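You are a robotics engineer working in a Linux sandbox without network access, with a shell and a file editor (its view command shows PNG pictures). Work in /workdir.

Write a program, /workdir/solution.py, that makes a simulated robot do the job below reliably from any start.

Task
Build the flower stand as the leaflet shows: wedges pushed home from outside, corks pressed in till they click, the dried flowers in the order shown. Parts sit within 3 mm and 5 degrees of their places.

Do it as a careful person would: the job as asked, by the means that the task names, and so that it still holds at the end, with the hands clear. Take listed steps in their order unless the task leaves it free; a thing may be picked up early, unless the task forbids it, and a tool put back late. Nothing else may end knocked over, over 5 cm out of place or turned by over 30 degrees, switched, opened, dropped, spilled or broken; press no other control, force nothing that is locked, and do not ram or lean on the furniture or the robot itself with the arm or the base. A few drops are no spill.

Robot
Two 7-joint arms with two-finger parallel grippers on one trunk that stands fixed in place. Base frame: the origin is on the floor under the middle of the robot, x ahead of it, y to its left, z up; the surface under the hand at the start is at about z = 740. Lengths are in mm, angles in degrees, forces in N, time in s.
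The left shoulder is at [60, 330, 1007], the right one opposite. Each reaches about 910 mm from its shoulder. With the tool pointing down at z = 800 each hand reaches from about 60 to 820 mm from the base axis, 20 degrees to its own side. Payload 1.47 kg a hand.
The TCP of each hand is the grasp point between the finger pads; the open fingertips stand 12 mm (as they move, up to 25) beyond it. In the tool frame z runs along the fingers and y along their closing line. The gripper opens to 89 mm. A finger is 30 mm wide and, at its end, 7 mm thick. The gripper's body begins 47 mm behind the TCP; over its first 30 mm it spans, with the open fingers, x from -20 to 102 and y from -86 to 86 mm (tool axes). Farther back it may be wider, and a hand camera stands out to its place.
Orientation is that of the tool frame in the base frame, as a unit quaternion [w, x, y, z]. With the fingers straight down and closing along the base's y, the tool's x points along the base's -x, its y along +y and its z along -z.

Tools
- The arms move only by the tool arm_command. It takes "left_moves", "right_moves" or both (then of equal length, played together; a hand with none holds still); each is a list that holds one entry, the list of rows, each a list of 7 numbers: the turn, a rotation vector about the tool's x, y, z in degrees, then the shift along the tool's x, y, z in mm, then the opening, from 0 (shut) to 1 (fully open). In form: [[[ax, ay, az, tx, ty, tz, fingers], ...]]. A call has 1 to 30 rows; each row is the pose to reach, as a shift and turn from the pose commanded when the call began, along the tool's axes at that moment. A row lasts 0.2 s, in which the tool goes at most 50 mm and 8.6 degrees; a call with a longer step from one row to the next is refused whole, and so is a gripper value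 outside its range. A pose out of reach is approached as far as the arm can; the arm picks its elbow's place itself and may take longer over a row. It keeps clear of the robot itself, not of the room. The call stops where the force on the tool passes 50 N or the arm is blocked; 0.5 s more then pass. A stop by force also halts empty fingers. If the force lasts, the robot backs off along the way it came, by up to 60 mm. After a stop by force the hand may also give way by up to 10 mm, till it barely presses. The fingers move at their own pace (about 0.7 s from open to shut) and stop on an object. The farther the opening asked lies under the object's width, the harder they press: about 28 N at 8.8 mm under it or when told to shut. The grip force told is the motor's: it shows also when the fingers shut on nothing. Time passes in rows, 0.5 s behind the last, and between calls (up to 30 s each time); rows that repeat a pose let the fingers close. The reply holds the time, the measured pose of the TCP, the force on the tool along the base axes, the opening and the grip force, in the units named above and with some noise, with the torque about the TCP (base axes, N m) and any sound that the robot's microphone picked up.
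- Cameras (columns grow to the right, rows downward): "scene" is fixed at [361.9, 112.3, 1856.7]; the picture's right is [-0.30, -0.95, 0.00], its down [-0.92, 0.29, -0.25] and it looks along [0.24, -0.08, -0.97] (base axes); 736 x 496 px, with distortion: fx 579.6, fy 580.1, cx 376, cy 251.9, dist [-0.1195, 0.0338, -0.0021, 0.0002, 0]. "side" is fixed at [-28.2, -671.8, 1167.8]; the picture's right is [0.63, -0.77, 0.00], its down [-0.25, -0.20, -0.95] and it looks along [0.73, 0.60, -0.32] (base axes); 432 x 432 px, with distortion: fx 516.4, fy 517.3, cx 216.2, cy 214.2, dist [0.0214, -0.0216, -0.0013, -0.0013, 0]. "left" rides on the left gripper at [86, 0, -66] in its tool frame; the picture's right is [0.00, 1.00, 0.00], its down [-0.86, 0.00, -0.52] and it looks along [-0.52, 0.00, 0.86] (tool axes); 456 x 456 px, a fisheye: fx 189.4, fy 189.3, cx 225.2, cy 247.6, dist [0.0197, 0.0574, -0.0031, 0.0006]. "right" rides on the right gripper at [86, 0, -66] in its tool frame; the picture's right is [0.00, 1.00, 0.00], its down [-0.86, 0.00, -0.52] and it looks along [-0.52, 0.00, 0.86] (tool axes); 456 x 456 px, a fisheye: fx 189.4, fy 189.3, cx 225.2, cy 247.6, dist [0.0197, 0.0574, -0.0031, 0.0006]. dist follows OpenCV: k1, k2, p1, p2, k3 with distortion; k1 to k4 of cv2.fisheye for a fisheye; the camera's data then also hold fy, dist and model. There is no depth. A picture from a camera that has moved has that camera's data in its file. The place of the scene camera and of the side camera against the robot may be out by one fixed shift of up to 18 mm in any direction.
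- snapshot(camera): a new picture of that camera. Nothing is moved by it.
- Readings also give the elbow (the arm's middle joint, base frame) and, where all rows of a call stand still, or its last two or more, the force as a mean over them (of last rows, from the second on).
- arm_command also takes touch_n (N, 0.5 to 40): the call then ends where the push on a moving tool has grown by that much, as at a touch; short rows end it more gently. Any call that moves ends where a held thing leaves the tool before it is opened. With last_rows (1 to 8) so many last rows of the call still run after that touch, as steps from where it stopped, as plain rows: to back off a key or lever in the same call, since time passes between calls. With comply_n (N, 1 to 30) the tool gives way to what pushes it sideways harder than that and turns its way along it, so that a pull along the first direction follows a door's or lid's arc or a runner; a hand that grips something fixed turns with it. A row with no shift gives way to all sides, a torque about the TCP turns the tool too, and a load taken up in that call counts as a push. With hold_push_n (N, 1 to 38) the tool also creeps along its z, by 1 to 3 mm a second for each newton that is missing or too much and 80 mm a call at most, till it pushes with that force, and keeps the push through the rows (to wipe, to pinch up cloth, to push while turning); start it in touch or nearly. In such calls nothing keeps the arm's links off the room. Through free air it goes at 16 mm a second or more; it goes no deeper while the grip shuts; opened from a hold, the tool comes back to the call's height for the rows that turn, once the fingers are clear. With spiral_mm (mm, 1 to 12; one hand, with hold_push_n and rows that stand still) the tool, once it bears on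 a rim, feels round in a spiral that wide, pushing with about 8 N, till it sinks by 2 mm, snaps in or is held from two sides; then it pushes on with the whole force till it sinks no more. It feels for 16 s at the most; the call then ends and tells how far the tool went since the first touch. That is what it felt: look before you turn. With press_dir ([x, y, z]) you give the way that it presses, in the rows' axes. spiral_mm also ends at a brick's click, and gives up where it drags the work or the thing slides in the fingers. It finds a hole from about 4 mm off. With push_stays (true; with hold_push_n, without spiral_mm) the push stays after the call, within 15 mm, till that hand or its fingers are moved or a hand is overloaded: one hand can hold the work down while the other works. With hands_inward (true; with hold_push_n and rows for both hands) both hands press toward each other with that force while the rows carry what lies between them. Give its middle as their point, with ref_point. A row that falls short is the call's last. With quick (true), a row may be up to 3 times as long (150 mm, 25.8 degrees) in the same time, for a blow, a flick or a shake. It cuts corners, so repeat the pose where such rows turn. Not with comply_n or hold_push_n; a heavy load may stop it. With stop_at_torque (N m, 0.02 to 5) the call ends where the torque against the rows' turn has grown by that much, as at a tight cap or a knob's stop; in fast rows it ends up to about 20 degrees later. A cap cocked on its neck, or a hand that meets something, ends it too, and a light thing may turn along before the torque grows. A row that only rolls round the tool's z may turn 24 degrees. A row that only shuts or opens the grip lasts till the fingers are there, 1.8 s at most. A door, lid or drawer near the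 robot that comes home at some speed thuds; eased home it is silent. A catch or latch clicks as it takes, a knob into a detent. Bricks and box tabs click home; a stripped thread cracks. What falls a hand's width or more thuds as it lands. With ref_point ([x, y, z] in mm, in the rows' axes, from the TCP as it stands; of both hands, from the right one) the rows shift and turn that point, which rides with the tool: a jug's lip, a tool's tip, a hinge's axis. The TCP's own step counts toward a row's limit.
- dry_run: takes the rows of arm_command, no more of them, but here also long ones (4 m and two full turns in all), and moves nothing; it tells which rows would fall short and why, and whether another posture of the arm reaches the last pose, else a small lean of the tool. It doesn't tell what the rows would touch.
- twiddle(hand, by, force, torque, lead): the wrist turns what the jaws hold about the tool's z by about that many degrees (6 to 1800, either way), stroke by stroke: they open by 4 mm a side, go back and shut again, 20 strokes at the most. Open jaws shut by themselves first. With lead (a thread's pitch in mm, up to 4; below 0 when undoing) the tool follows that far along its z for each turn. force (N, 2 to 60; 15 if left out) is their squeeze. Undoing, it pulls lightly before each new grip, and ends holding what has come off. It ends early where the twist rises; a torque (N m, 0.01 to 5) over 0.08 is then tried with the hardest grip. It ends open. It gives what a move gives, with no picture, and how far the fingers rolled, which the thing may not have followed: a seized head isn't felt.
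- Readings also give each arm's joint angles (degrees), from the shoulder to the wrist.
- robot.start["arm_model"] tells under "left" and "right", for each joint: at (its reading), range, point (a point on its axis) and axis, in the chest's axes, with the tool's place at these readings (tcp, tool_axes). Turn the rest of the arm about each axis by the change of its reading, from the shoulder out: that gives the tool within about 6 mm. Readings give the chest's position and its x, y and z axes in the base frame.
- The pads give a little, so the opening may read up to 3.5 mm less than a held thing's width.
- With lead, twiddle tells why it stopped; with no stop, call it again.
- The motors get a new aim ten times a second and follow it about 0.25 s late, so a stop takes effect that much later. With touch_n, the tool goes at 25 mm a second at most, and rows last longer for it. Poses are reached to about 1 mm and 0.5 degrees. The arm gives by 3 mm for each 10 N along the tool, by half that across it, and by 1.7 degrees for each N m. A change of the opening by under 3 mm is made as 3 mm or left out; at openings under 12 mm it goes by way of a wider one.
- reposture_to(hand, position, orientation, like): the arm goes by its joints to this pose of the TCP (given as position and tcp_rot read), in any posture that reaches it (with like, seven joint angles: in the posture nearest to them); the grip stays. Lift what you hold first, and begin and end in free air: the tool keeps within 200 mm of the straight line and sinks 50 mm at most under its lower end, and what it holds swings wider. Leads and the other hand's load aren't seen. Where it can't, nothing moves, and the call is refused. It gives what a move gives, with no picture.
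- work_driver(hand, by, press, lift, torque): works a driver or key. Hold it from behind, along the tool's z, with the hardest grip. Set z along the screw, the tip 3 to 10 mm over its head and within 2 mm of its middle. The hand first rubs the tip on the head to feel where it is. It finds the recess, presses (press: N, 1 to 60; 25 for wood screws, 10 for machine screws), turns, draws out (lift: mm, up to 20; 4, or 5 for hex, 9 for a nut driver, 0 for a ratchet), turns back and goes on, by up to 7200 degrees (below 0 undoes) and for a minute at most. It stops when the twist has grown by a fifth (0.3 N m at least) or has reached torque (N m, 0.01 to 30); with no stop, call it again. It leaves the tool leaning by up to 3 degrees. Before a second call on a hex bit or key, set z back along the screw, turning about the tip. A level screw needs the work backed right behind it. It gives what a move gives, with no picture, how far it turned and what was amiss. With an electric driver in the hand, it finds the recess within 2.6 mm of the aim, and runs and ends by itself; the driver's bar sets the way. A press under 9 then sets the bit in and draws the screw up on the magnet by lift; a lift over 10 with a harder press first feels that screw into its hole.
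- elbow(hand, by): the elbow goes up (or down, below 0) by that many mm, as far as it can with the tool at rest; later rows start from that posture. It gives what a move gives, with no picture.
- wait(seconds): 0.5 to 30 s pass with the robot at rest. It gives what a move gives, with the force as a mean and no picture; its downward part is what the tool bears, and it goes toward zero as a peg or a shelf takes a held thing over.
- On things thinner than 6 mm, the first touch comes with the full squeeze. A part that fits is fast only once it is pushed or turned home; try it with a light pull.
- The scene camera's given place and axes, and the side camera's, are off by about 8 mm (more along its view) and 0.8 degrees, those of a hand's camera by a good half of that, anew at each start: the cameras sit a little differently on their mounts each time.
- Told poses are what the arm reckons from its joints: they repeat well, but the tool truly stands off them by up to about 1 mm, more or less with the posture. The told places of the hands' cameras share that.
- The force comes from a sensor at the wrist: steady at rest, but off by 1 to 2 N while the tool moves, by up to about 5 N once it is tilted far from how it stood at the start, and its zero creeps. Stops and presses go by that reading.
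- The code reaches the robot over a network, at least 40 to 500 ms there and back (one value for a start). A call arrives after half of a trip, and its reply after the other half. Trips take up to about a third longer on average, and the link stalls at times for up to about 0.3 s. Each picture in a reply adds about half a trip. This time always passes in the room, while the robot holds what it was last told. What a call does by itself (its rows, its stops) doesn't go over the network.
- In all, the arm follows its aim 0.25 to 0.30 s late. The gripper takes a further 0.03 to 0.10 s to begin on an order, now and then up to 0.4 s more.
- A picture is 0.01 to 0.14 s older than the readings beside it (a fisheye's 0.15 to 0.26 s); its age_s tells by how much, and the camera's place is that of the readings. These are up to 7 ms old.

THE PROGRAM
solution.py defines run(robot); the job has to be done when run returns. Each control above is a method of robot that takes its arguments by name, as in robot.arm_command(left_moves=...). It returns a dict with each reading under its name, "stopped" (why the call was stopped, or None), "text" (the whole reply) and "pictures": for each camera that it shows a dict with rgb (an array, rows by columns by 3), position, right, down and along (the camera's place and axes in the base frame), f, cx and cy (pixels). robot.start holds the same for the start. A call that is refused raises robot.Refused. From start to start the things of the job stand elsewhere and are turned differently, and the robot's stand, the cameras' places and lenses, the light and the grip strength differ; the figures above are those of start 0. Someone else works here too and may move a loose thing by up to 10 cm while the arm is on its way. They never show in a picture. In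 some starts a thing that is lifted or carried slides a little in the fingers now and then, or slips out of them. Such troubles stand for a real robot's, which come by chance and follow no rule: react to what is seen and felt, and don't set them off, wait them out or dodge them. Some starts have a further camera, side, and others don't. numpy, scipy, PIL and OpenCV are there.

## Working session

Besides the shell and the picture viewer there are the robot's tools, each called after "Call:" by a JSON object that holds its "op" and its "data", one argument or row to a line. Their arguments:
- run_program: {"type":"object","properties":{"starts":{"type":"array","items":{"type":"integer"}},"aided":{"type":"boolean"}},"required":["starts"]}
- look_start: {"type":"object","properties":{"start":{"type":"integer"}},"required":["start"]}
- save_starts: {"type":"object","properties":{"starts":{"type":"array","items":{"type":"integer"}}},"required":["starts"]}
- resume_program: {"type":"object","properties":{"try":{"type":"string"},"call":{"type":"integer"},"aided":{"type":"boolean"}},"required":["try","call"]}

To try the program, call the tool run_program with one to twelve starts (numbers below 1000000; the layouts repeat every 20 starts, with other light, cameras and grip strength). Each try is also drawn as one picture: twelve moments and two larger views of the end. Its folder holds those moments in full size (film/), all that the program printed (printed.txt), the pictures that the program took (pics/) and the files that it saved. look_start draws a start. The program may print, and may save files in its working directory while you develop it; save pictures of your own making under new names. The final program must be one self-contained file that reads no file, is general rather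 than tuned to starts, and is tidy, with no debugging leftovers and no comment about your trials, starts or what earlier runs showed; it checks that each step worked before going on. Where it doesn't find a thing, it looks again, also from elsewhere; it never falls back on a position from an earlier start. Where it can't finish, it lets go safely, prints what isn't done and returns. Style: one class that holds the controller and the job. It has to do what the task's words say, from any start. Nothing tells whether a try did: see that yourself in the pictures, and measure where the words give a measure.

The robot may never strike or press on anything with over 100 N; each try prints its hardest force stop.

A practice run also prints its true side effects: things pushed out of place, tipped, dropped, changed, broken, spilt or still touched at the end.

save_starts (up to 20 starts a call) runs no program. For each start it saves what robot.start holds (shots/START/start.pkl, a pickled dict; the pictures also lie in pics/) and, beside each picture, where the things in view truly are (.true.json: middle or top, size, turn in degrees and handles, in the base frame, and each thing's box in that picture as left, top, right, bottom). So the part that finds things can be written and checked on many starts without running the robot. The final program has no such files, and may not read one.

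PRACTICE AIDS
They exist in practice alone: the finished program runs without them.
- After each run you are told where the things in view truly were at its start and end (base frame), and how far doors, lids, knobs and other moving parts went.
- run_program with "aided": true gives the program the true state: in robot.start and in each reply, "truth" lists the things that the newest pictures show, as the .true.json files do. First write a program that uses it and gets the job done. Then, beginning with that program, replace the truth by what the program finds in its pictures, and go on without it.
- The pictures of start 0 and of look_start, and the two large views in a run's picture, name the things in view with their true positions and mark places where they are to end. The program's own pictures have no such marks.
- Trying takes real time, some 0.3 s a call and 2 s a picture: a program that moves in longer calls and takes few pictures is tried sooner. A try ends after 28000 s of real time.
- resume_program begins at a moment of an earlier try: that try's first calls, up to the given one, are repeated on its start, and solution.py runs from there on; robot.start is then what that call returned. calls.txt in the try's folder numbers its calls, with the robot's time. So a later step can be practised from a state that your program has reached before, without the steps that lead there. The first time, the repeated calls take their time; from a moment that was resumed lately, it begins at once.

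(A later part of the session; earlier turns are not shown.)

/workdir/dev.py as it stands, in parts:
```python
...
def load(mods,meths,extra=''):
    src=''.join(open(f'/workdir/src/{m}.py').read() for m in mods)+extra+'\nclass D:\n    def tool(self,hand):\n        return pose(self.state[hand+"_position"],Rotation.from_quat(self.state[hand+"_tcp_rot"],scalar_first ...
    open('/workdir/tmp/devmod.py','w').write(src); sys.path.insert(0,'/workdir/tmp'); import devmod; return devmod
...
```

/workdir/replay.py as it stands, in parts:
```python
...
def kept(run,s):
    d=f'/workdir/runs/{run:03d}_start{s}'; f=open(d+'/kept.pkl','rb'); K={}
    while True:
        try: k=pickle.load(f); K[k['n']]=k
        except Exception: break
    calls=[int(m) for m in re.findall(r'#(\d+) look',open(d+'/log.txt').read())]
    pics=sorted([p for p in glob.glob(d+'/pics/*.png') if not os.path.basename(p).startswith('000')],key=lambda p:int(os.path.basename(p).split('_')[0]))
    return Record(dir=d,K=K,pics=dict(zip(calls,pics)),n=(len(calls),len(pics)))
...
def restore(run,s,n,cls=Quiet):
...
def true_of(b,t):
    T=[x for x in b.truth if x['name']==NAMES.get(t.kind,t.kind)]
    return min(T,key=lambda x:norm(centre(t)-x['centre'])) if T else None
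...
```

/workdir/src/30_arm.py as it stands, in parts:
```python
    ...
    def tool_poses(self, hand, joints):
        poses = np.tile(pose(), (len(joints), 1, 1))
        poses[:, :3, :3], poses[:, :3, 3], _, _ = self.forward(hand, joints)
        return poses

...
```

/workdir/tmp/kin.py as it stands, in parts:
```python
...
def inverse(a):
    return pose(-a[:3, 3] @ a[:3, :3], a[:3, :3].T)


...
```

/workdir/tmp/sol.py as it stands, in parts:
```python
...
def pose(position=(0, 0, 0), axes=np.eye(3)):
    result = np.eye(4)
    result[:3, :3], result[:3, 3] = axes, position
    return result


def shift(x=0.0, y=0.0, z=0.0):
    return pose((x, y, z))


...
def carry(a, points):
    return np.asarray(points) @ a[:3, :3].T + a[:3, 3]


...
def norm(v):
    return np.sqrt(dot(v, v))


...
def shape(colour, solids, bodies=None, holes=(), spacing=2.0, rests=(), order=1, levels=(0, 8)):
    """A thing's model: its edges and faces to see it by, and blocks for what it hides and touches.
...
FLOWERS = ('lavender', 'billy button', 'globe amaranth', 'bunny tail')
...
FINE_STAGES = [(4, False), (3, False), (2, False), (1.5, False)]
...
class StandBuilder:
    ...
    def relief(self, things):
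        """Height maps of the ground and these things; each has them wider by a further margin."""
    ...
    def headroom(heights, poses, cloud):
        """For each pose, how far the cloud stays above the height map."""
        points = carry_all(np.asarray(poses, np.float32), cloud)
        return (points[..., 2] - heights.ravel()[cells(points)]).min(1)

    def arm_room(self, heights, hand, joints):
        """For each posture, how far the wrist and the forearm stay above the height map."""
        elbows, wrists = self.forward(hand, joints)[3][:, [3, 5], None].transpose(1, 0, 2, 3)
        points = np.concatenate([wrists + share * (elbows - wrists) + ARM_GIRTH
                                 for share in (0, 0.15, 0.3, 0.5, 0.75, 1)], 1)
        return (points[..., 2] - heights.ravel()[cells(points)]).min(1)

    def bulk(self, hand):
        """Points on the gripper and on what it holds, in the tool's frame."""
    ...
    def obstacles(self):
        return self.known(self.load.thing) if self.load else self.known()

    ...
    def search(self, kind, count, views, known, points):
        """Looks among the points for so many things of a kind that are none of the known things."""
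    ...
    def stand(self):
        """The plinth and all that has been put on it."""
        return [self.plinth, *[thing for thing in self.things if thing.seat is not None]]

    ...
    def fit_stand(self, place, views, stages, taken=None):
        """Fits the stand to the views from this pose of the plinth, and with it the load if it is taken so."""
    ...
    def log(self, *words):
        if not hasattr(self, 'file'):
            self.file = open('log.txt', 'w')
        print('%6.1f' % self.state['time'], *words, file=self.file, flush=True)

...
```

```bash
cd /workdir; cat src/30_arm.py | head -75; cat > tmp/t20.py <<'EOF'
from replay import *
b,views,k=restore(13,116,78)
Q=np.array([[25,5,-15,120,-113,35,127],[20,18,-5,103,-56,55,50],[14,30,6,86,-1,75,-28],[8,44,18,67,59,96,-111]],float)
H=b.relief(b.obstacles()); cloud=b.bulk('right')
st=np.concatenate([carry(t.pose,t.shape.cloud) for t in b.stand()]); tree=cKDTree(st)
for a,c in zip(Q,Q[1:]):
    q=np.linspace(a,c,11); T=b.tool_poses('right',q)
    r=b.headroom(H[-1],T,cloud); ar=b.arm_room(H[-1],'right',q)
    for t,x,y in zip(T,r,ar):
        P=carry(t,cloud); d,i=tree.query(P); j=d.argmin()
        foot=carry(t@inverse(b.load.grasp.pose),(0,0,0))
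        print(t[:3,3].round(),'room %.0f arm %.0f'%(x,y),'dist %.0f'%d[j],cloud[j].round(),'foot',foot.round())
EOF
./py tmp/t20.py
```

```text
    # ------------------------------------------------------------ kinematics

    def read_arm(self, hand):
        start = self.robot.start
        model = start['arm_model'][hand]
        chest = pose(start['chest position'], np.array(start['chest axes']).T)
        axes = unit(np.array(model['axis']) @ chest[:3, :3].T)
        return Record(at=np.array(model['at']), range=np.array(model['range']), axes=axes,
                      skew=np.cross(np.eye(3), axes[:, None]), points=carry(chest, model['point']),
                      tool=self.tool(hand))

    def forward(self, hand, joints):
        """Tool axes, TCP, joint axes and joint points for each row of joint angles."""
        arm = self.arms[hand]
        change = np.radians(joints - arm.at)[..., None, None]
        turns = np.eye(3) + np.sin(change) * arm.skew + (1 - np.cos(change)) * (arm.skew @ arm.skew)
        frame, offset = np.tile(np.eye(3), (len(joints), 1, 1)), np.zeros((len(joints), 3))
        axes, points = [], []
        for k in range(7):
            axes.append(frame @ arm.axes[k])
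            points.append(frame @ arm.points[k] + offset)
            frame = frame @ turns[:, k]
            offset = points[k] - frame @ arm.points[k]
        return (frame @ arm.tool[:3, :3], frame @ arm.tool[:3, 3] + offset,
                np.stack(axes, 1), np.stack(points, 1))

    def tool_poses(self, hand, joints):
        poses = np.tile(pose(), (len(joints), 1, 1))
        poses[:, :3, :3], poses[:, :3, 3], _, _ = self.forward(hand, joints)
        return poses

    @staticmethod
    def strain(joints):
        """How awkward postures are, and the slope of that by joint."""
        beyond = joints - np.clip(joints, EASY_JOINTS[0], EASY_JOINTS[1])
        return ((joints ** 2) @ JOINT_WEIGHTS + (beyond ** 2).sum(-1) / 200,
                2 * joints * JOINT_WEIGHTS + beyond / 100)

    def upright_posture(self, hand, poses):
        """A first guess at the joints: elbow up, arm in one plane, the last joint turned to suit."""
        arm = self.arms[hand]
        wrist = poses[:, :3, 3] - 240 * poses[:, :3, 2] - arm.points[0]
        joints = np.tile([0.0, 20, 0, 95, 0, 70, 0], (len(poses), 1))
        joints[:, 0] = heading(wrist.T) * arm.axes[0, 2]
        frame, _, axes, _ = self.forward(hand, joints)
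        rest = frame.transpose(0, 2, 1) @ poses[:, :3, :3]
        roll = np.degrees(np.arctan2(rest[:, 1, 0] - rest[:, 0, 1], rest[:, 0, 0] + rest[:, 1, 1]))
        joints[:, 6] = roll * np.sum(axes[:, 6] * frame[:, :, 2], -1)
        return joints

    def postures(self, hand, poses, like=None):
        """Joint angles for each pose, and their strain: infinite where the pose is out of reach."""
        poses = np.asarray(poses)
        joints = self.upright_posture(hand, poses) if like is None else np.zeros((len(poses), 7)) + like
        for step in range(22):
            frame, tcp, axes, points = self.forward(hand, joints)
            twist = Rotation.from_matrix(poses[:, :3, :3] @ frame.transpose(0, 2, 1)).as_rotvec()
            error = np.concatenate([(poses[:, :3, 3] - tcp) / 300, twist], 1)
            columns = np.concatenate([np.cross(axes, tcp[:, None] - points) / 300, axes], 2)
            rows = columns.transpose(0, 2, 1)
            drift = np.zeros_like(joints)
            if like is None and step < 16:
                drift = np.clip(-self.strain(joints)[1], -0.25, 0.25)
            wanted = error[..., None] - rows @ drift[..., None]
            change = drift + (columns @ np.linalg.solve(rows @ columns + 4e-4 * np.eye(6), wanted))[..., 0]
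            change /= np.maximum(1, np.abs(change).max(1, keepdims=True) / 0.45)
            joints = np.clip(joints + np.degrees(change), JOINT_LIMITS[0], JOINT_LIMITS[1])
            if like is not None and norm(error).max() < 1e-3:
                break
        return joints, np.where(norm(error) < 4e-3, self.strain(joints)[0], np.inf)
[ 685. -292. 1050.] room 157 arm 137 dist 210 [ -65.  -25. -131.] foot [ 700. -303.  944.]
[ 690. -296. 1050.] room 153 arm 135 dist 212 [ -65.  -25. -131.] foot [ 699. -313.  944.]
[ 693. -300. 1049.] room 140 arm 146 dist 214 [ -65.  -25. -131.] foot [ 696. -323.  943.]
[ 695. -304. 1045.] room 145 arm 144 dist 216 [ -65.  -25. -131.] foot [ 691. -331.  941.]
[ 696. -307. 1041.] room 138 arm 141 dist 217 [ -65.  -25. -131.] foot [ 683. -338.  938.]
[ 696. -309. 1034.] room 125 arm 139 dist 217 [ -65.  -25. -131.] foot [ 674. -343.  935.]
[ 694. -310. 1026.] room 123 arm 136 dist 217 [ -65.  -25. -131.] foot [ 663. -346.  930.]
[ 692. -310. 1017.] room 114 arm 134 dist 216 [ -65.  -25. -131.] foot [ 651. -347.  925.]
[ 688. -308. 1007.] room 107 arm 151 dist 214 [ -65.  -25. -118.] foot [ 638. -346.  919.]
[ 683. -304.  995.] room 94 arm 148 dist 208 [ -28.  -56. -105.] foot [ 625. -344.  914.]
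[ 677. -299.  983.] room 80 arm 145 dist 199 [-28. -56. -92.] foot [ 611. -339.  908.]
[ 677. -299.  983.] room 80 arm 145 dist 199 [-28. -56. -92.] foot [ 611. -339.  908.]
[ 671. -292.  971.] room 78 arm 142 dist 190 [-28. -56. -68.] foot [ 598. -333.  904.]
[ 663. -283.  960.] room 91 arm 138 dist 178 [-28. -56. -56.] foot [ 585. -325.  900.]
[ 656. -272.  948.] room 45 arm 135 dist 165 [-28. -56. -44.] foot [ 573. -316.  896.]
[ 647. -259.  937.] room 23 arm 132 dist 151 [-28. -56. -44.] foot [ 562. -306.  892.]
[ 638. -244.  927.] room 16 arm 128 dist 138 [-28. -56. -44.] foot [ 552. -295.  888.]
[ 629. -227.  918.] room 55 arm 343 dist 126 [-16. -56. -44.] foot [ 543. -282.  884.]
[ 619. -208.  910.] room 51 arm 342 dist 114 [ -5. -56. -44.] foot [ 535. -268.  880.]
[ 609. -188.  904.] room 98 arm 342 dist 99 [  6. -42. -25.] foot [ 528. -252.  876.]
[ 600. -166.  900.] room 95 arm 341 dist 79 [  8. -16.  18.] foot [ 522. -235.  872.]
[ 590. -143.  899.] room 110 arm 340 dist 56 [  8. -16.  18.] foot [ 517. -217.  868.]
[ 590. -143.  899.] room 110 arm 340 dist 56 [  8. -16.  18.] foot [ 517. -217.  868.]
[ 580. -117.  899.] room 55 arm 339 dist 37 [ 5. -8. 24.] foot [ 513. -193.  864.]
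[571. -90. 903.] room 27 arm 339 dist 30 [ 0. -5. 24.] foot [ 510. -168.  860.]
[562. -63. 910.] room 22 arm 349 dist 25 [-43.   0.  33.] foot [ 508. -140.  858.]
[554. -37. 921.] room 20 arm 345 dist 23 [-37.   1.  31.] foot [ 507. -110.  858.]
[547. -11. 935.] room 16 arm 343 dist 18 [-66.   1.  38.] foot [506. -78. 861.]
[541.  12. 953.] room 11 arm 341 dist 15 [-90.   2.  44.] foot [506. -43. 867.]
[537.  34. 973.] room 18 arm 333 dist 19 [-95.   1.  46.] foot [508.  -8. 879.]
[534.  53. 997.] room 32 arm 331 dist 34 [-95.   1.  46.] foot [510.  28. 895.]
[ 532.   68. 1024.] room 53 arm 330 dist 53 [-98.   0.  44.] foot [514.  63. 918.]
[ 533.   80. 1053.] room 82 arm 329 dist 82 [-98.   0.  44.] foot [520.  95. 947.]
```

```bash
cd /workdir; cat > tmp/t21.py <<'EOF'
from replay import *
import time
rows=[]
for run,ss in ((13,[116,101,103,105,112,113,114,115,118]),):
  for s in ss:
    R=kept(run,s)
    for n,k in R.K.items():
        if k['tag']!='sight': continue
        th=k['things']; 
        if not any(t['kind']=='cork' and t['seat'] is not None for t in th) and not (k['load'] and th[k['load']['thing']]['kind'] in('tube','cork')): continue
        if s==116 and n>92: continue
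        if not (k['load'] and th[k['load']['thing']]['kind'] in FLOWERS): continue
        b,views,k=restore(run,s,n)
        T=true_of(b,b.plinth); start=b.plinth.pose.copy(); taken=b.load.taken if b.load else None
        fits=[b.fit_stand(start@shift(d),views,FINE_STAGES,taken) for d in (0,-44,44)]
        if sum(fits[0].seen[:-1])<60: continue
        err=[norm((carry(f.poses[0],b.plinth.shape.middle)-T['centre'])[:2]) if T else -1 for f in fits]
        print(s,n,b.load.thing.kind[:4],np.round([f.score for f in fits],2),np.round(err),[round(sum(f.seen[:-1])) for f in fits],flush=True)
EOF
timeout 550 ./py tmp/t21.py
```

```text
116 79 lave [0.42 0.54 0.28] [46.  3. 89.] [161, 247, 76]
116 81 lave [0.46 0.58 0.32] [46.  4. 90.] [174, 273, 75]
116 85 bill [0.45 0.47 0.3 ] [46.  4. 92.] [193, 296, 78]
116 88 glob [0.34 0.39 0.23] [46.  3. 91.] [174, 276, 48]
116 91 bunn [0.46 0.39 0.34] [47.  3. 90.] [271, 395, 175]
116 92 bunn [0.44 0.39 0.32] [46.  3. 90.] [270, 397, 175]
101 81 lave [0.57 0.46 0.45] [ 2. 43. 45.] [226, 225, 225]
101 83 lave [0.58 0.45 0.44] [ 1. 43. 45.] [237, 236, 229]
101 86 bill [0.45 0.14 0.17] [ 1. 44. 45.] [77, 118, 140]
101 87 bill [0.47 0.15 0.19] [ 1. 43. 44.] [79, 109, 146]
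101 90 glob [0.44 0.21 0.2 ] [ 1. 43. 45.] [135, 240, 26]
101 94 bunn [0.46 0.3  0.33] [ 1. 43. 44.] [327, 393, 225]
103 73 lave [0.55 0.38 0.41] [ 2. 45. 42.] [206, 127, 291]
103 77 bill [0.46 0.24 0.24] [ 1. 44. 45.] [158, 247, 55]
103 79 bill [0.45 0.25 0.28] [ 1. 44. 45.] [170, 272, 59]
103 82 glob [0.44 0.23 0.23] [ 1. 44. 45.] [154, 272, 41]
103 85 bunn [0.44 0.28 0.3 ] [ 1. 45. 43.] [255, 365, 148]
105 79 lave [0.62 0.47 0.46] [ 1. 43. 44.] [357, 330, 363]
105 81 lave [0.61 0.46 0.46] [ 1. 43. 44.] [356, 334, 365]
105 85 bill [0.47 0.23 0.24] [ 1. 43. 45.] [150, 254, 55]
105 88 glob [0.58 0.4  0.45] [ 1. 43. 45.] [544, 581, 478]
105 89 glob [0.59 0.4  0.44] [ 1. 43. 45.] [564, 594, 510]
105 92 bunn [0.58 0.42 0.43] [ 1. 44. 44.] [386, 377, 388]
112 82 lave [0.55 0.39 0.39] [ 1. 45. 43.] [186, 104, 289]
112 86 bill [0.48 0.23 0.24] [ 1. 44. 44.] [138, 253, 35]
112 89 glob [0.46 0.23 0.21] [ 1. 42. 44.] [145, 244, 29]
112 92 bunn [0.49 0.32 0.26] [ 1. 44. 43.] [243, 342, 140]
113 85 lave [0.48 0.3  0.3 ] [ 1. 42. 43.] [135, 66, 219]
113 89 bill [0.43 0.2  0.23] [ 0. 44. 46.] [143, 234, 51]
113 92 glob [0.54 0.37 0.42] [ 1. 44. 44.] [524, 557, 446]
113 95 bunn [0.44 0.29 0.27] [ 1. 43. 45.] [286, 385, 170]
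114 72 lave [0.57 0.4  0.39] [ 1. 44. 43.] [255, 163, 343]
114 75 bill [0.52 0.19 0.28] [ 1. 47. 43.] [142, 63, 238]
114 78 glob [0.48 0.22 0.21] [ 1. 43. 45.] [159, 266, 38]
114 79 glob [0.48 0.23 0.22] [ 1. 44. 45.] [158, 267, 36]
114 82 bunn [0.53 0.33 0.33] [ 1. 44. 44.] [266, 378, 161]
115 94 lave [0.47 0.17 0.25] [ 3. 45. 42.] [108, 31, 174]
115 99 bill [0.57 0.38 0.39] [ 1. 45. 43.] [541, 591, 446]
115 100 bill [0.57 0.39 0.4 ] [ 2. 46. 43.] [514, 561, 439]
115 103 glob [0.36 0.21 0.17] [ 3. 44. 45.] [203, 302, 85]
115 104 glob [0.44 0.19 0.18] [ 3. 44. 46.] [211, 308, 79]
115 107 bunn [0.39 0.23 0.17] [ 2. 44. 45.] [224, 319, 119]
118 70 lave [0.5  0.38 0.35] [ 1. 44. 44.] [212, 134, 317]
118 72 lave [0.51 0.4  0.36] [ 1. 44. 44.] [220, 132, 322]
118 75 bill [0.48 0.17 0.2 ] [ 1. 46. 43.] [67, 102, 110]
118 78 glob [0.44 0.22 0.18] [ 1. 43. 44.] [129, 226, 24]
118 81 bunn [0.45 0.24 0.29] [ 1. 43. 45.] [238, 335, 148]
```

```bash
cd /workdir; W=220 ./lg.py 13 117 530 1130 q | grep -v "sight\|^ *slid\|k[0-9]* slid\|check" | cut -c1-220 | head -100
```

```text
543 k45 confirm tube edges 0.08 fill -0.71 moved 1.1
 confirm tube (602.8 -88.1 786.0) y-156 t0L ERR[-15.2 55.9 -1.0 y0 t-4]
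 gone billy button -0.8476857727983065
 gone bunny tail -0.578091111151202
 gone tube -0.26871278866396836
 gone cork -0.403158871926756
 gone cork -0.35440301244577477
 gone cork -0.3784309554495284
 gone wedge -0.7007299044870203
 SETBACK the tube is not where it was
566 k46 tray parts tray [0.1] [0.6 2.5 0.]
 gone lavender -0.7206216237364483
 gone globe amaranth -0.8902479571321866
 gone tube -0.33703849949923004
 search billy button 55 55 [766. -176.3 879.] fill 0.65 edges 0.51 True
 search bunny tail 80 48 [771.6 -232.7 886.] fill 0.81 edges 0.69 False
 search cork 709 77 [627.3 -189.6 760.5] fill 0.72 edges 0.71 True
 search cork 630 80 [861.6 -109.1 815.1] fill 0.96 edges 0.17 False
 search cork 550 115 [861.6 -112.1 808.6] fill 0.96 edges 0.16 False
 search cork 435 75 [846.8 -94.1 831.4] fill 0.89 edges 0.19 False
 search cork 360 46 [839.6 -99.7 836.8] fill 0.91 edges 0.22 False
 search cork 314 42 [827.8 -53.4 851.3] fill 0.68 edges 0.19 False
 search cork 272 34 [829.8 -53.5 852.1] fill 0.70 edges 0.17 False
 inspect lavender LOST | billy button (766.0 -176.3 819.4) y-63 t0L ERR[3.0 0.7 0.4 y0 t-3] | globe amaranth LOST | bunny tail (768.7 -231.7 826.0) y107 t3 ERR[-0.3 1.3 -0.0 y0 t-0] | tube LOST | tube LOST | tube LOST | 
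589 k47 tray parts tray [0.1] [3.5 -0.7 -0.]
 search lavender 28 27 [777.8 -288.5 891.7] fill 0.89 edges 0.60 False
 search globe amaranth 47 47 [783.2 -341.1 882.7] fill 0.92 edges 0.57 False
 tube ends 0.36
 search tube 109 95 [820.4 -348.5 786.] fill 0.85 edges 0.52 True
 tube ends -0.00
 search tube 8 3 [760.2 -182.6 760.5] fill -1.54 edges 0.12 True
 tube ends 0.00
 search tube 5 2 [677.4 -247.8 760.5] fill -8.38 edges 0.02 True
 search tube 3 2 [619.7 -144.8 793.7] fill 0.31 edges 0.33 False
 inspect lavender (775.0 -287.6 831.6) y130 t3 ERR[0.0 1.4 1.6 y0 t1] | globe amaranth (780.4 -341.3 823.2) y128 t3 ERR[-0.6 1.7 3.2 y0 t-0] | tube (820.4 -348.5 786.0) y0 t0L ERR[0.4 1.5 0.0 y0 t0] | tube (619.7 -144.8 
609 k48 tray parts tray [0.1] [-1.2 -2.3 -0.]
 tube ends 0.15
 search tube 92 88 [680.6 -432.8 752.5] fill 0.88 edges 0.70 True
 inspect tube (680.6 -432.8 752.5) y162 t90L ERR[0.6 1.2 0.5 y0 t0] | cork LOST | cork LOST | wedge LOST
626 k49 tray parts tray [0.1] [1.4 1.3 -0.]
 search cork 574 284 [610.6 -407.6 755.7] fill 0.89 edges 0.55 False
 search cork 290 276 [551.6 -413.6 755.5] fill 0.96 edges 0.59 False
 search wedge 13 13 [605.1 -296.8 758.] fill -0.00 edges 0.21 True
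 inspect cork (610.6 -407.6 755.7) y43 t90 | cork (551.6 -413.6 755.5) y172 t90 | wedge LOST
646 k50 tray parts tray [0.09] [0.2 0.3 -0.]
 gone tube -0.3109449162193092
 search wedge 61 53 [596.8 -293.1 758.] fill 0.55 edges 0.51 True
 inspect tube LOST | wedge (596.8 -293.1 758.0) y-88 t0L ERR[0.8 1.9 -0.0 y-0 t0]
666 k51 tube ends 0.60
 search tube 114 111 [820.3 -350. 786.] fill 0.83 edges 0.48 True
 inspect tube (820.3 -350.0 786.0) y-1 t0L ERR[0.3 -0.0 0.0 y0 t0]
 pinch out 7.4
685 pinched 30.0
700 k54 tray parts tray [0.09] [-1.2 1.4 0.]
 search wedge 38 32 [596.8 -294.4 758.] fill 0.58 edges 0.43 True
 inspect wedge (596.8 -294.4 758.0) y-88 t0L ERR[0.8 0.6 0.0 y-0 t0]
 way out wedge 2773 [2.2] []
 PLAN wedge right seat None cost 25.7 grasp 68 loose [597. -294. 758.] park [487. -388. 740.]
709 k55 confirm wedge edges 0.60 fill 0.70 moved 1.4
 confirm wedge (595.4 -294.2 758.0) y-88 t0L ERR[-0.6 0.8 0.0 y0 t0]
741 k56 search wedge 75 71 [492.9 -390.8 751.6] fill 0.84 edges 0.59 False
 inspect wedge (492.9 -390.8 751.6) y175 t1 ERR[1.9 0.2 1.6 y-1 t1]
 PLAN wedge right seat 0 cost 6.7 grasp 14 [493. -391. 752.]
747 k57 confirm wedge edges 0.69 fill 0.74 moved 0.7
 confirm wedge (492.6 -391.3 752.0) y176 t1 ERR[1.6 -0.3 2.0 y-0 t1]
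 wedge out 23.3 rise 0.0 [0. 0.]
 wedge out 6.1 rise 1.4 [0. 0.]
 pinch out 8.6
805 pinched 30.0
 pinch out 0.2
823 pinched 29.6
846 k69 tray parts tray [0.1] [0. 1.4 0.]
 tube ends 0.00
 search tube 66 54 [670.3 -136.7 755.7] fill 0.75 edges 0.82 False
 inspect tube (670.3 -136.7 755.7) y0 t87 ERR[-0.7 0.3 2.7 y0 t-3]
865 k70 tray parts tray [0.09] [-1.8 2.2 -0.]
 tube ends 0.00
 search tube 58 46 [671. -137.1 754.7] fill 0.73 edges 0.71 False
 inspect tube (671.0 -137.1 754.7) y143 t91 ERR[0.0 -0.1 1.7 y0 t1]
886 k71 tube ends -0.22
 search tube 143 142 [681.4 -433. 752.5] fill 0.90 edges 0.60 True
 inspect tube (681.4 -433.0 752.5) y-18 t90L ERR[1.4 1.0 0.5 y0 t-0]
 PLAN tube right seat 2 cost 8.9 grasp 17 [681. -433. 753.]
906 k72 confirm tube edges 0.42 fill 0.72 moved 2.1
 confirm tube (680.2 -433.8 752.5) y73 t90L ERR[0.2 0.2 0.5 y0 t-0]
915 SETBACK the tube slipped out of the fingers
930 k73 tube ends 0.39
 search tube 202 196 [679.6 -438. 752.5] fill 0.92 edges 0.60 True
 inspect tube (679.6 -438.0 752.5) y163 t90L ERR[0.6 0.0 -0.5 y0 t-0]
 PLAN tube right seat 2 cost 1.6 grasp 6 [540. -86. 786.]
942 k74 confirm tube edges 0.34 fill 0.63 moved 3.2
 confirm tube (538.0 -83.2 786.0) y-32 t0L ERR[-2.0 1.8 0.0 y0 t0]
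961 lowered tube left 2.4 [0. 0. 0.]
 PLAN tube right seat 1 cost 16.4 grasp 17 [680. -438. 753.]
988 k78 confirm tube edges 0.40 fill 0.76 moved 0.9
 confirm tube (680.2 -438.6 752.5) y74 t90L ERR[1.2 -0.6 -0.5 y0 t-0]
1009 lowered tube left 0.5 [0. 0. 0.]
 way out tube 312 [inf 2.2] ['globe amaranth']
 way out globe amaranth 150 [2.5] []
 way out tube 81 [inf inf inf inf inf inf inf] []
```

View /workdir/runs/013_start117/film.png

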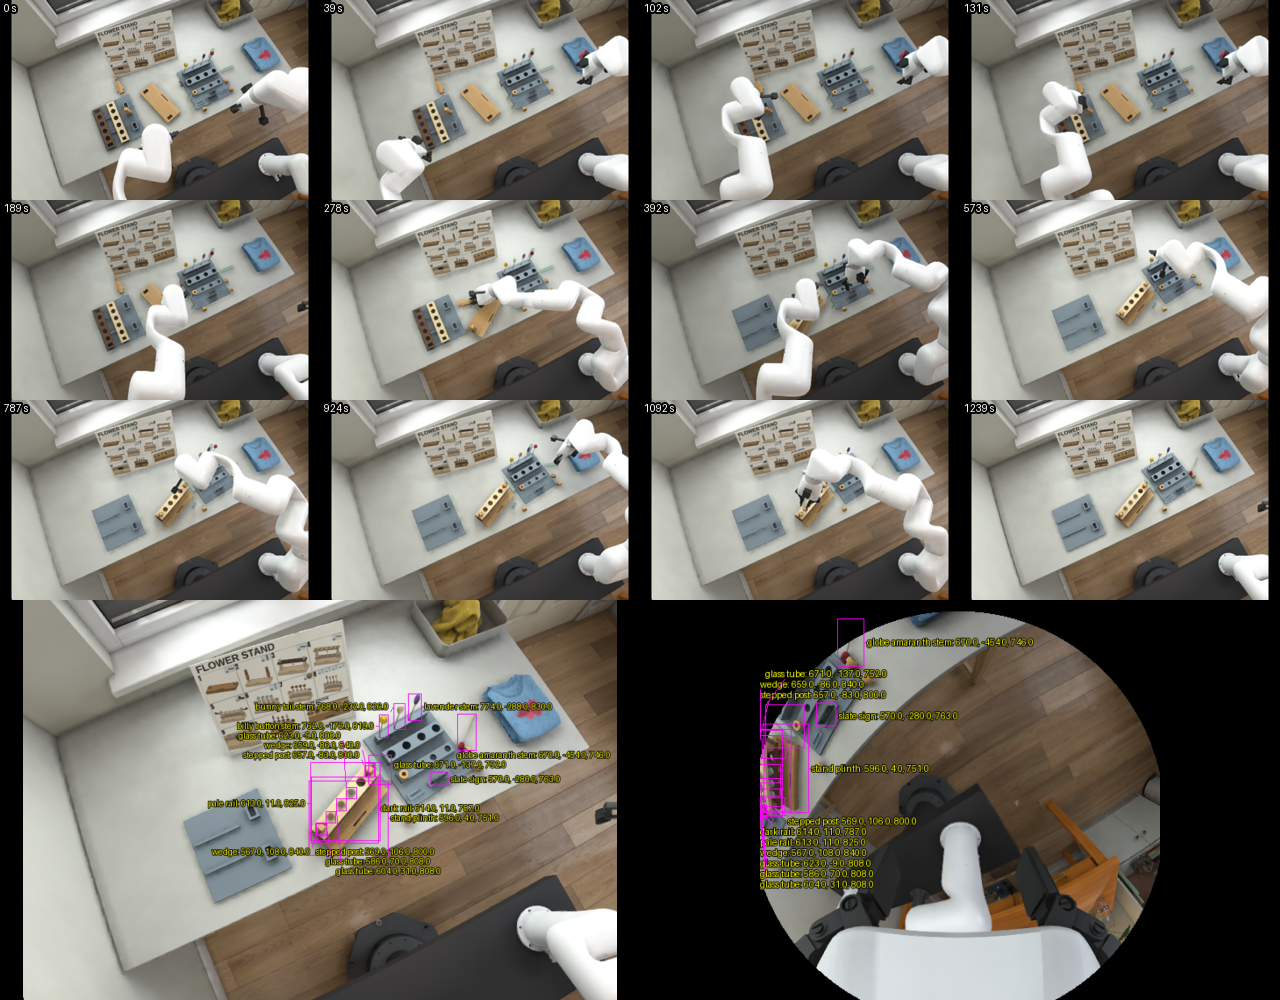

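```bash
cd /workdir; cat tmp/t3.py; ./py tmp/t3.py 13 117 "slate sign" 1 46 | head -30; W=170 ./lg.py 13 117 440 545 | cut -c1-170 | grep -v "slid\|^ sight 0" | head -80
```

```text
from replay import *
run,s,name=int(sys.argv[1]),int(sys.argv[2]),sys.argv[3]
for n,k in kept(run,s).K.items():
    if int(sys.argv[4])<=n<=int(sys.argv[5]): print(n,round(k['state']['time']),k['tag'],[(t['centre'],t['tilt']) for t in k['views'][0]['truth'] if name in t['name']])
1 39 survey []
2 84 inspect [([550.0, -220.0, 763.0], 0)]
3 90 confirm [([550.0, -220.0, 763.0], 0)]
4 118 inspect [([550.0, -220.0, 763.0], 0)]
5 124 confirm [([550.0, -220.0, 763.0], 0)]
6 154 inspect [([550.0, -220.0, 763.0], 0)]
7 158 confirm [([550.0, -220.0, 763.0], 0)]
8 170 sight [([550.0, -220.0, 763.0], 0)]
9 176 sight [([550.0, -220.0, 763.0], 0)]
10 184 sight [([550.0, -220.0, 763.0], 0)]
11 194 sight [([550.0, -220.0, 763.0], 0)]
12 206 sight [([550.0, -220.0, 763.0], 0)]
13 221 confirm [([550.0, -220.0, 763.0], 0)]
14 258 inspect [([550.0, -220.0, 763.0], 0)]
15 272 confirm [([550.0, -220.0, 763.0], 0)]
16 288 sight [([550.0, -220.0, 763.0], 0)]
17 289 sight [([550.0, -220.0, 763.0], 0)]
18 296 sight [([550.0, -220.0, 763.0], 0)]
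19 302 sight [([550.0, -220.0, 763.0], 0)]
20 314 sight [([550.0, -220.0, 763.0], 0)]
21 320 confirm [([550.0, -220.0, 763.0], 0)]
22 342 sight [([550.0, -220.0, 763.0], 0)]
23 353 sight [([550.0, -220.0, 763.0], 0)]
24 358 confirm [([550.0, -220.0, 763.0], 0)]
25 372 sight [([550.0, -220.0, 763.0], 0)]
26 382 sight [([550.0, -220.0, 763.0], 0)]
27 404 inspect [([550.0, -220.0, 763.0], 0)]
28 432 inspect [([550.0, -220.0, 763.0], 0)]
29 441 confirm [([550.0, -220.0, 763.0], 0)]
30 454 sight [([550.0, -220.0, 763.0], 0)]
441 #182 r r14 [691.8 -89.3 834.4] l2 w 12.0
#183Lr  k29 confirm wedge edges 0.61 fill 0.68 moved 0.7
 confirm wedge (706.7 -90.7 751.5) y176 t2 ERR[0.7 0.3 1.5 y1 t2]
446 #184 r r14 t3 [689.4 -89.7 775.] l2 w 11.6 TOUCH14
447 #185 r r1 [689.3 -89.7 774.9] l2 w 6.4
449 #186 r r5 [689.4 -88.9 819.9] l2 w 6.0
454 #187 r r20 [502. 208.9 866.4] l0 w 6.0
 sight plinth (567.7 64.5 751.6) y-59 t0L ERR[-0.3 1.5 0.6 y-0 t0] | wedge (511.0 192.9 843.7) y121 t0 ERR[0.0 -0.1 3.7 y-0 t0]
456 #189 r r1 [500.3 210.8 864.7] l0 w 6.0
 sight plinth (567.6 64.3 751.5) y-59 t0L ERR[-0.4 1.3 0.5 y-0 t0] | wedge (509.4 194.7 842.2) y121 t0 ERR[-0.6 0.7 3.2 y-0 t-1]
458 #191 r r3 [503.6 206.8 865.2] l1 w 6.0
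460 #192 r r6 t5 [514.5 188.6 864.4] l0 F [-1.1, 2.7, 0.4] w 6.0
 sight plinth (579.7 43.1 751.7) y-60 t0L ERR[1.7 -2.9 0.7 y0 t0] | wedge (523.6 172.6 841.8) y121 t0 ERR[-0.4 0.6 3.8 y-0 t-1]
 wedge out 33.6 rise 0.0 [0. 0.]
462 #194 r r1 [514.4 188.5 864.3] l0 F [-1.1, 2.6, 0.3] w 6.0
 sight plinth (579.7 43.1 751.6) y-60 t0L ERR[1.7 -2.9 0.6 y0 t0] | wedge (523.5 172.5 841.7) y121 t0 ERR[-0.5 0.5 3.7 y-0 t-1]
464 #196 r r5 [517.9 185.2 870.1] l0 F [-1.4, 2.5, 0.3] w 6.0
467 #197 r r9 t2.5 [517.5 185.5 861.9] l1 w 6.0 TOUCH9
468 #198 r r1 [517.4 184.8 864.2] l1 F [-1.4, 2.7, -0.4] w 6.0
470 #199 r r6 t5 [529.1 166.8 863.6] l0 F [-0.6, 3.6, 0.5] w 6.0
 sight plinth (590.6 20.1 751.8) y-62 t0L ERR[1.6 -3.9 0.8 y-0 t0] | wedge (538.0 150.8 840.9) y120 t0 ERR[0.0 -0.2 3.9 y0 t-1]
 wedge out 33.5 rise -1.8 [0. 0.]
472 #201 r r1 [528.9 166.6 863.3] l0 F [-0.8, 3.2, 0.4] w 6.0
 sight plinth (590.6 20.1 751.9) y-62 t0L ERR[1.6 -3.9 0.9 y-0 t0] | wedge (537.8 150.5 840.6) y120 t0 ERR[-0.2 0.5 3.6 y0 t-1]
474 #203 r r1 [531.3 167.6 865.2] l1 F [-1.9, 2.6, -0.4] w 6.0
 sight plinth (590.7 20.3 751.7) y-62 t0L ERR[1.7 -3.7 0.7 y-0 t0] | wedge (539.6 151.6 842.3) y118 t1 ERR[-0.4 0.6 3.3 y0 t-0]
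476 #205 r r4 [534.4 163.9 871.7] l0 F [-1.3, 2.5, -0.1] w 6.0
478 #206 r r10 t2.5 [533.5 163.4 866.3] l1 F [-0.7, 2.7, -0.4] w 6.0 TOUCH7
480 #207 r r1 [534.7 163.5 867.6] l0 F [-1.0, 3.1, -0.3] w 6.0
482 #208 r r6 t5 [543.4 145.8 868.] l1 F [-1.1, 3.1, 0.2] w 6.0
 sight plinth (598.1 2.9 751.6) y-64 t0L ERR[-0.9 1.9 0.6 y-0 t0] | wedge (551.8 129.6 845.2) y118 t1 ERR[-0.2 0.6 4.2 y0 t-0]
 wedge out 28.3 rise 2.7 [0.7 0.]
484 #210 r r1 [542. 148.3 866.7] l1 w 6.0
 sight plinth (599.1 0.2 751.5) y-64 t0L ERR[0.1 -0.8 0.5 y-0 t0] | wedge (550.4 132.0 844.0) y118 t0 ERR[0.4 0.0 4.0 y-0 t-1]
485 #212 r r1 [545.1 151.9 866.4] l0 w 6.0
 sight plinth (597.8 2.4 751.4) y-64 t0L ERR[-1.2 1.4 0.4 y-0 t0] | wedge (551.9 137.3 843.3) y116 t2 ERR[-1.1 2.3 3.3 y-0 t1]
488 #214 r r5 [549.1 147.8 870.] l2 w 6.0
490 #215 r r9 t2.5 [549.3 147.7 865.2] l2 w 6.0 TOUCH6
491 #216 r r1 [548.3 147.2 866.5] l2 w 6.0
493 #217 r r6 t5 [553.2 139. 868.1] l2 w 6.0 TOUCH6
 sight plinth (599.7 -2.8 751.5) y-65 t0L ERR[-0.3 1.2 0.5 y-0 t0] | wedge (560.5 123.8 845.5) y116 t1 ERR[-0.5 1.8 3.5 y-0 t-1]
 wedge out 24.1 rise 2.2 [-0.7 0.]
495 #219 r r1 [548.1 148.7 868.3] l2 w 6.0
 sight plinth (599.5 -2.2 751.4) y-65 t0L ERR[-0.5 1.8 0.4 y-0 t0] | wedge (555.4 133.5 845.8) y116 t1 ERR[-1.6 2.5 3.8 y-0 t-1]
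497 #221 r r1 [548.7 148.9 865.3] l2 w 6.0
 sight plinth (600.0 -2.8 751.6) y-65 t0L ERR[0.0 1.2 0.6 y-0 t0] | wedge (555.6 133.2 843.0) y115 t0 ERR[-1.4 2.2 3.0 y0 t-3]
499 #223 r r5 [552.1 142.6 869.9] l2 w 6.0
501 #224 r r9 t2.5 [552.5 143. 865.2] l2 w 6.0 TOUCH7
502 #225 r r1 [551.9 142.7 867.1] l3 w 6.0
504 #226 r r6 t5 [560.9 123.3 867.4] l2 w 6.0
 sight plinth (599.8 -3.2 751.5) y-65 t0L ERR[-0.2 0.8 0.5 y-0 t0] | wedge (567.8 107.9 844.9) y115 t1 ERR[-1.2 1.9 2.9 y0 t-1]
 wedge out 8.0 rise 2.8 [0. 0.7]
508 #228 r r7 [558.8 126.1 927.6] l2 w 12.0
#229Lr  k44 sight 0.80 0.77 moved 0.4 plin 0.82/69 pale 0.82/152 post 0.48/22 wedg 0.61/34
 sight plinth (599.8 -2.8 751.3) y-65 t0L ERR[-0.2 1.2 0.3 y-0 t0] | wedge (568.9 106.5 841.1) y115 t0 ERR[-0.1 0.5 1.1 y-0 t0]
 check wedg 0.61/0.17
 PLAN tube right seat None cost 17.0 grasp 4 [602. -89. 786.] park [502. 135. 740.]
543 #230 r r18 [582. -97.9 898.] l15 w 34.8
#231Lr  k45 confirm tube edges 0.08 fill -0.71 moved 1.1
 confirm tube (602.8 -88.1 786.0) y-156 t0L ERR[-15.2 55.9 -1.0 y0 t-4]
 gone billy button -0.8476857727983065
 gone bunny tail -0.578091111151202
 gone tube -0.26871278866396836
 gone cork -0.403158871926756
 gone cork -0.35440301244577477
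 gone cork -0.3784309554495284
 gone wedge -0.7007299044870203
 SETBACK the tube is not where it was
```

```bash
cd /workdir; cat > tmp/t22.py <<'EOF'
import re,glob,numpy as np
for f in sorted(glob.glob('runs/01[1-3]_*/log.txt')):
    L=open(f).read().split('\n'); out=[]
    for i,l in enumerate(L):
        if 'PLAN wedge' in l and 'seat None' not in l: out.append('\n   '+re.search(r'grasp \d+',l)[0])
        if 'wedge out' in l:
            calls=[j for j in range(i,0,-1) if re.search(r'#\d+ [lr] (rows|repost)',L[j])][:2]
            F=[np.array(re.search(r' F \[([^\]]*)\]',L[j])[1].split(','),float) for j in calls]
            P=[np.array(re.search(r'rows ?\d*.*?\[([^\]]*)\]',L[j])[1].split(),float) for j in calls]
            s=[j for j in range(calls[0],0,-1) if 'sight plinth' in L[j]][0]
            E=[np.array(e.split(),float) for e in re.findall(r'ERR\[([^y]*)y',L[s])]
            yaw=np.radians(float(re.findall(r'\) y(-?\d+)',L[s])[-1])); way=np.array([np.cos(yaw),np.sin(yaw),0]); side=np.array([-way[1],way[0],0])
            e=E[1]-E[0] if len(E)==2 else np.zeros(3)*np.nan
            m=re.search(r'out ([\d.-]+) rise ([\d.-]+) (.*)',l)
            out.append('[out %s rise %s F %.1f lat %.1f z %.1f]'%(m[1],m[2],(F[0]-F[1])@way,e@side,E[-1][2]))
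    print(f.split('/')[1],*out)
EOF
python3 tmp/t22.py | cut -c1-260
```

```text
011_start61 
   grasp 4 [out 6.7 rise 0.0 F 0.3 lat -0.3 z 0.0] 
   grasp 0 [out 6.9 rise 0.0 F -0.4 lat -0.4 z -0.3]
011_start62 
   grasp 2 [out 6.8 rise 0.0 F 0.2 lat 0.7 z 0.4] 
   grasp 13 [out 6.9 rise 0.0 F 0.0 lat -0.3 z -0.1]
011_start63 
   grasp 12 [out 6.8 rise 0.0 F 0.2 lat -0.2 z 0.3] 
   grasp 0 [out 15.8 rise 0.0 F -0.4 lat 0.0 z 2.1] [out 7.1 rise 1.7 F -0.2 lat -0.5 z 1.6]
011_start68 
   grasp 0 [out 6.5 rise 0.0 F 0.0 lat -0.7 z -0.1] 
   grasp 13 [out 8.5 rise 0.0 F -0.3 lat -0.1 z 0.3]
011_start72 
   grasp 4 [out 6.8 rise 0.0 F -0.2 lat -0.1 z 0.7] 
   grasp 2 [out 20.6 rise 0.0 F 1.4 lat 0.2 z 0.1] [out 7.3 rise -0.2 F 0.4 lat 0.5 z 0.2]
011_start73 
   grasp 13 [out 6.5 rise 0.0 F 0.1 lat 0.8 z 0.7] 
   grasp 2 [out 10.5 rise 0.0 F -0.5 lat -0.3 z 1.1]
011_start74 
   grasp 0 [out 7.0 rise 0.0 F -0.1 lat -0.3 z -1.0] 
   grasp 12 [out 6.9 rise 0.0 F 0.1 lat -0.3 z -0.6]
011_start75 
   grasp 6 [out 7.2 rise 0.0 F 0.1 lat 0.1 z -0.4] 
   grasp 2 [out 29.1 rise 0.0 F -0.8 lat 0.8 z 1.9] [out 18.9 rise 2.2 F -0.3 lat -0.3 z 2.2] [out 6.7 rise 2.1 F 0.3 lat 0.9 z 1.3]
011_start76 
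   grasp 4 [out 13.3 rise 0.0 F 0.0 lat -0.8 z 0.9] [out 6.5 rise -0.1 F -0.0 lat 0.6 z 0.4] 
   grasp 2 [out 6.3 rise 0.0 F 0.2 lat -0.3 z 0.2]
011_start77 
   grasp 1 [out 7.1 rise 0.0 F 0.1 lat -0.4 z 0.2] 
   grasp 12 [out 33.6 rise 0.0 F 0.3 lat 0.6 z 2.7] [out 33.3 rise -0.2 F 0.3 lat -0.4 z 2.9] [out 3.8 rise -3.6 F -0.2 lat 0.6 z -3.0]
011_start78 
   grasp 0 [out 6.3 rise 0.0 F 0.4 lat 0.1 z 0.8] 
   grasp 10 [out 6.3 rise 0.0 F 0.6 lat -0.5 z 2.0]
011_start79 
   grasp 0 [out 7.2 rise 0.0 F 0.2 lat 0.0 z 1.3] 
   grasp 6 [out 30.3 rise 0.0 F -1.8 lat -0.5 z 0.5] [out 7.4 rise 2.3 F 0.1 lat -0.5 z 1.9]
012_start140 
   grasp 2 [out 7.2 rise 0.0 F 0.4 lat -0.4 z -0.6] 
   grasp 13 [out 6.7 rise 0.0 F 0.2 lat -0.2 z 0.0]
012_start82 
   grasp 12 [out 6.5 rise 0.0 F 0.1 lat -0.5 z -0.5] 
   grasp 3 [out 6.5 rise 0.0 F -0.1 lat 0.4 z -0.4]
012_start84 
   grasp 0 [out 5.9 rise 0.0 F 0.2 lat -0.2 z 1.2] 
   grasp 4 [out 22.7 rise 0.0 F 3.0 lat -1.0 z -0.1] [out 22.7 rise -0.4 F 1.2 lat 0.4 z -0.8] [out 6.6 rise -0.5 F 0.0 lat 0.3 z 0.0]
012_start85 
   grasp 6 [out 7.7 rise 0.0 F 0.1 lat 0.7 z -0.0] 
   grasp 8 [out 6.5 rise 0.0 F -0.1 lat -0.4 z 0.1]
012_start86 
   grasp 0 [out 23.2 rise 0.0 F 2.2 lat 0.0 z 1.2] [out 6.8 rise 1.3 F 0.0 lat -0.8 z 0.9] 
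   grasp 0 [out 6.8 rise 0.0 F -0.0 lat 0.7 z 0.8]
012_start87 
   grasp 0 [out 33.1 rise 0.0 F 1.2 lat 0.0 z 4.3] [out 4.7 rise 4.6 F 0.3 lat 0.4 z 4.1] 
   grasp 18 [out 6.9 rise 0.0 F -0.1 lat -0.9 z -0.7]
012_start89 
   grasp 6 [out 7.3 rise 0.0 F -0.2 lat 0.4 z 1.2] 
   grasp 4 [out 6.8 rise 0.0 F -0.4 lat -0.5 z -0.2]
012_start90 
   grasp 13 [out 7.1 rise 0.0 F 0.0 lat 0.1 z 0.2] 
   grasp 1 [out 6.5 rise 0.0 F 0.1 lat 0.0 z -0.3]
012_start91 
   grasp 2 [out 6.9 rise 0.0 F 0.1 lat 0.6 z 0.7] 
   grasp 2 [out 16.9 rise 0.0 F -1.8 lat -0.2 z 2.9] [out 6.7 rise 0.9 F -0.3 lat 0.0 z 1.1]
012_start92 
   grasp 5 [out 7.1 rise 0.0 F 0.1 lat -0.4 z 0.2] 
   grasp 0 [out 7.0 rise 0.0 F 0.0 lat -0.3 z 0.5]
012_start96 
   grasp 6 [out 7.4 rise 0.0 F 0.1 lat 0.1 z 0.7] 
   grasp 0 [out 6.8 rise 0.0 F -0.1 lat -0.9 z -0.7]
012_start99 
   grasp 1 [out 6.7 rise 0.0 F 0.1 lat -1.0 z 0.2] 
   grasp 6 [out 7.2 rise 0.0 F -0.4 lat -0.2 z -0.2]
013_start101 
   grasp 0 [out 6.5 rise 0.0 F -0.1 lat -0.5 z -0.2] 
   grasp 4 [out 32.6 rise 0.0 F 0.8 lat 0.4 z 3.2] [out 6.8 rise 3.6 F 0.0 lat -0.5 z 2.9]
013_start103 
   grasp 1 [out 5.7 rise 0.0 F -0.2 lat -0.3 z -0.2] 
   grasp 6 [out 6.2 rise 0.0 F -0.1 lat -1.2 z 0.4]
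013_start105 
   grasp 0 [out 6.0 rise 0.0 F -0.2 lat -0.0 z 0.3] 
   grasp 4 [out 7.4 rise 0.0 F -0.2 lat -0.3 z -0.6]
013_start107 
   grasp 19 [out 6.6 rise 0.0 F 0.1 lat 0.2 z 0.2] 
   grasp 18 [out 31.2 rise 0.0 F 1.2 lat -1.1 z 3.0] [out 1.0 rise 4.5 F 0.1 lat -1.0 z 3.3] 
   grasp 18 
   grasp 68 
   grasp 68 
   grasp 68 
   grasp 0 
   grasp 68 
   grasp 68 [out 28.3 rise 0.0 F 2.0 lat -0.2 z -0.4] [out 27.0 rise 0.0 F 0.4 lat -0.4 z -0.1] [out 18.1 rise 0.0 F 1.8 lat -0.1 z 0.0] [out 19.0 rise 0.0 F 1.6 lat -0.4 z 3.0] [out 32.3 rise 0.7 F 1.9 lat -0.4 z 3.0] [out 32.7 rise -0.1 F 0.2 lat -0.1 z 3.6]
013_start108 
   grasp 0 [out 6.6 rise 0.0 F 0.0 lat -0.5 z -0.2] 
   grasp 6 [out 8.0 rise 0.0 F -0.2 lat -0.7 z 0.0]
013_start112 
   grasp 0 [out 6.2 rise 0.0 F 0.2 lat -0.7 z 0.9] 
   grasp 18 [out 6.9 rise 0.0 F -0.5 lat 0.1 z 0.2]
013_start113 
   grasp 13 [out 7.8 rise 0.0 F 0.7 lat 1.0 z 0.2] 
   grasp 0 [out 7.6 rise 0.0 F -0.0 lat -0.6 z -0.3]
013_start114 
   grasp 0 [out 23.5 rise 0.0 F 2.1 lat -0.2 z 0.4] [out 5.8 rise -0.2 F -0.1 lat -0.0 z 0.1] 
   grasp 12 [out 6.7 rise 0.0 F -0.1 lat -0.6 z -0.6]
013_start115 
   grasp 0 [out 14.1 rise 0.0 F -0.5 lat 0.3 z 1.1] [out 2.6 rise 1.6 F 0.1 lat 0.6 z 1.5] 
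   grasp 6 [out 9.0 rise 0.0 F 1.0 lat 0.2 z 2.1]
013_start116 
   grasp 4 [out 6.8 rise 0.0 F -0.2 lat 0.2 z -1.5] 
   grasp 6 [out 7.0 rise 0.0 F 0.2 lat -0.4 z -0.0]
013_start117 
   grasp 1 [out 33.6 rise 0.0 F 2.8 lat 0.5 z 3.2] [out 33.5 rise -1.8 F 0.4 lat 0.1 z 3.7] [out 28.3 rise 2.7 F 0.0 lat -0.2 z 3.3] [out 24.1 rise 2.2 F 0.1 lat -0.5 z 3.3] [out 8.0 rise 2.8 F 0.4 lat 0.8 z 3.0] 
   grasp 14 [out 23.3 rise 0.0 F 2.0 lat -0.3 z 2.6] [out 6.1 rise 1.4 F 0.2 lat 0.0 z 2.5]
013_start118 
   grasp 10 [out 7.1 rise 0.0 F 0.1 lat 0.3 z 0.1] 
   grasp 1 [out 6.1 rise 0.0 F -0.2 lat -0.5 z 0.7]
```

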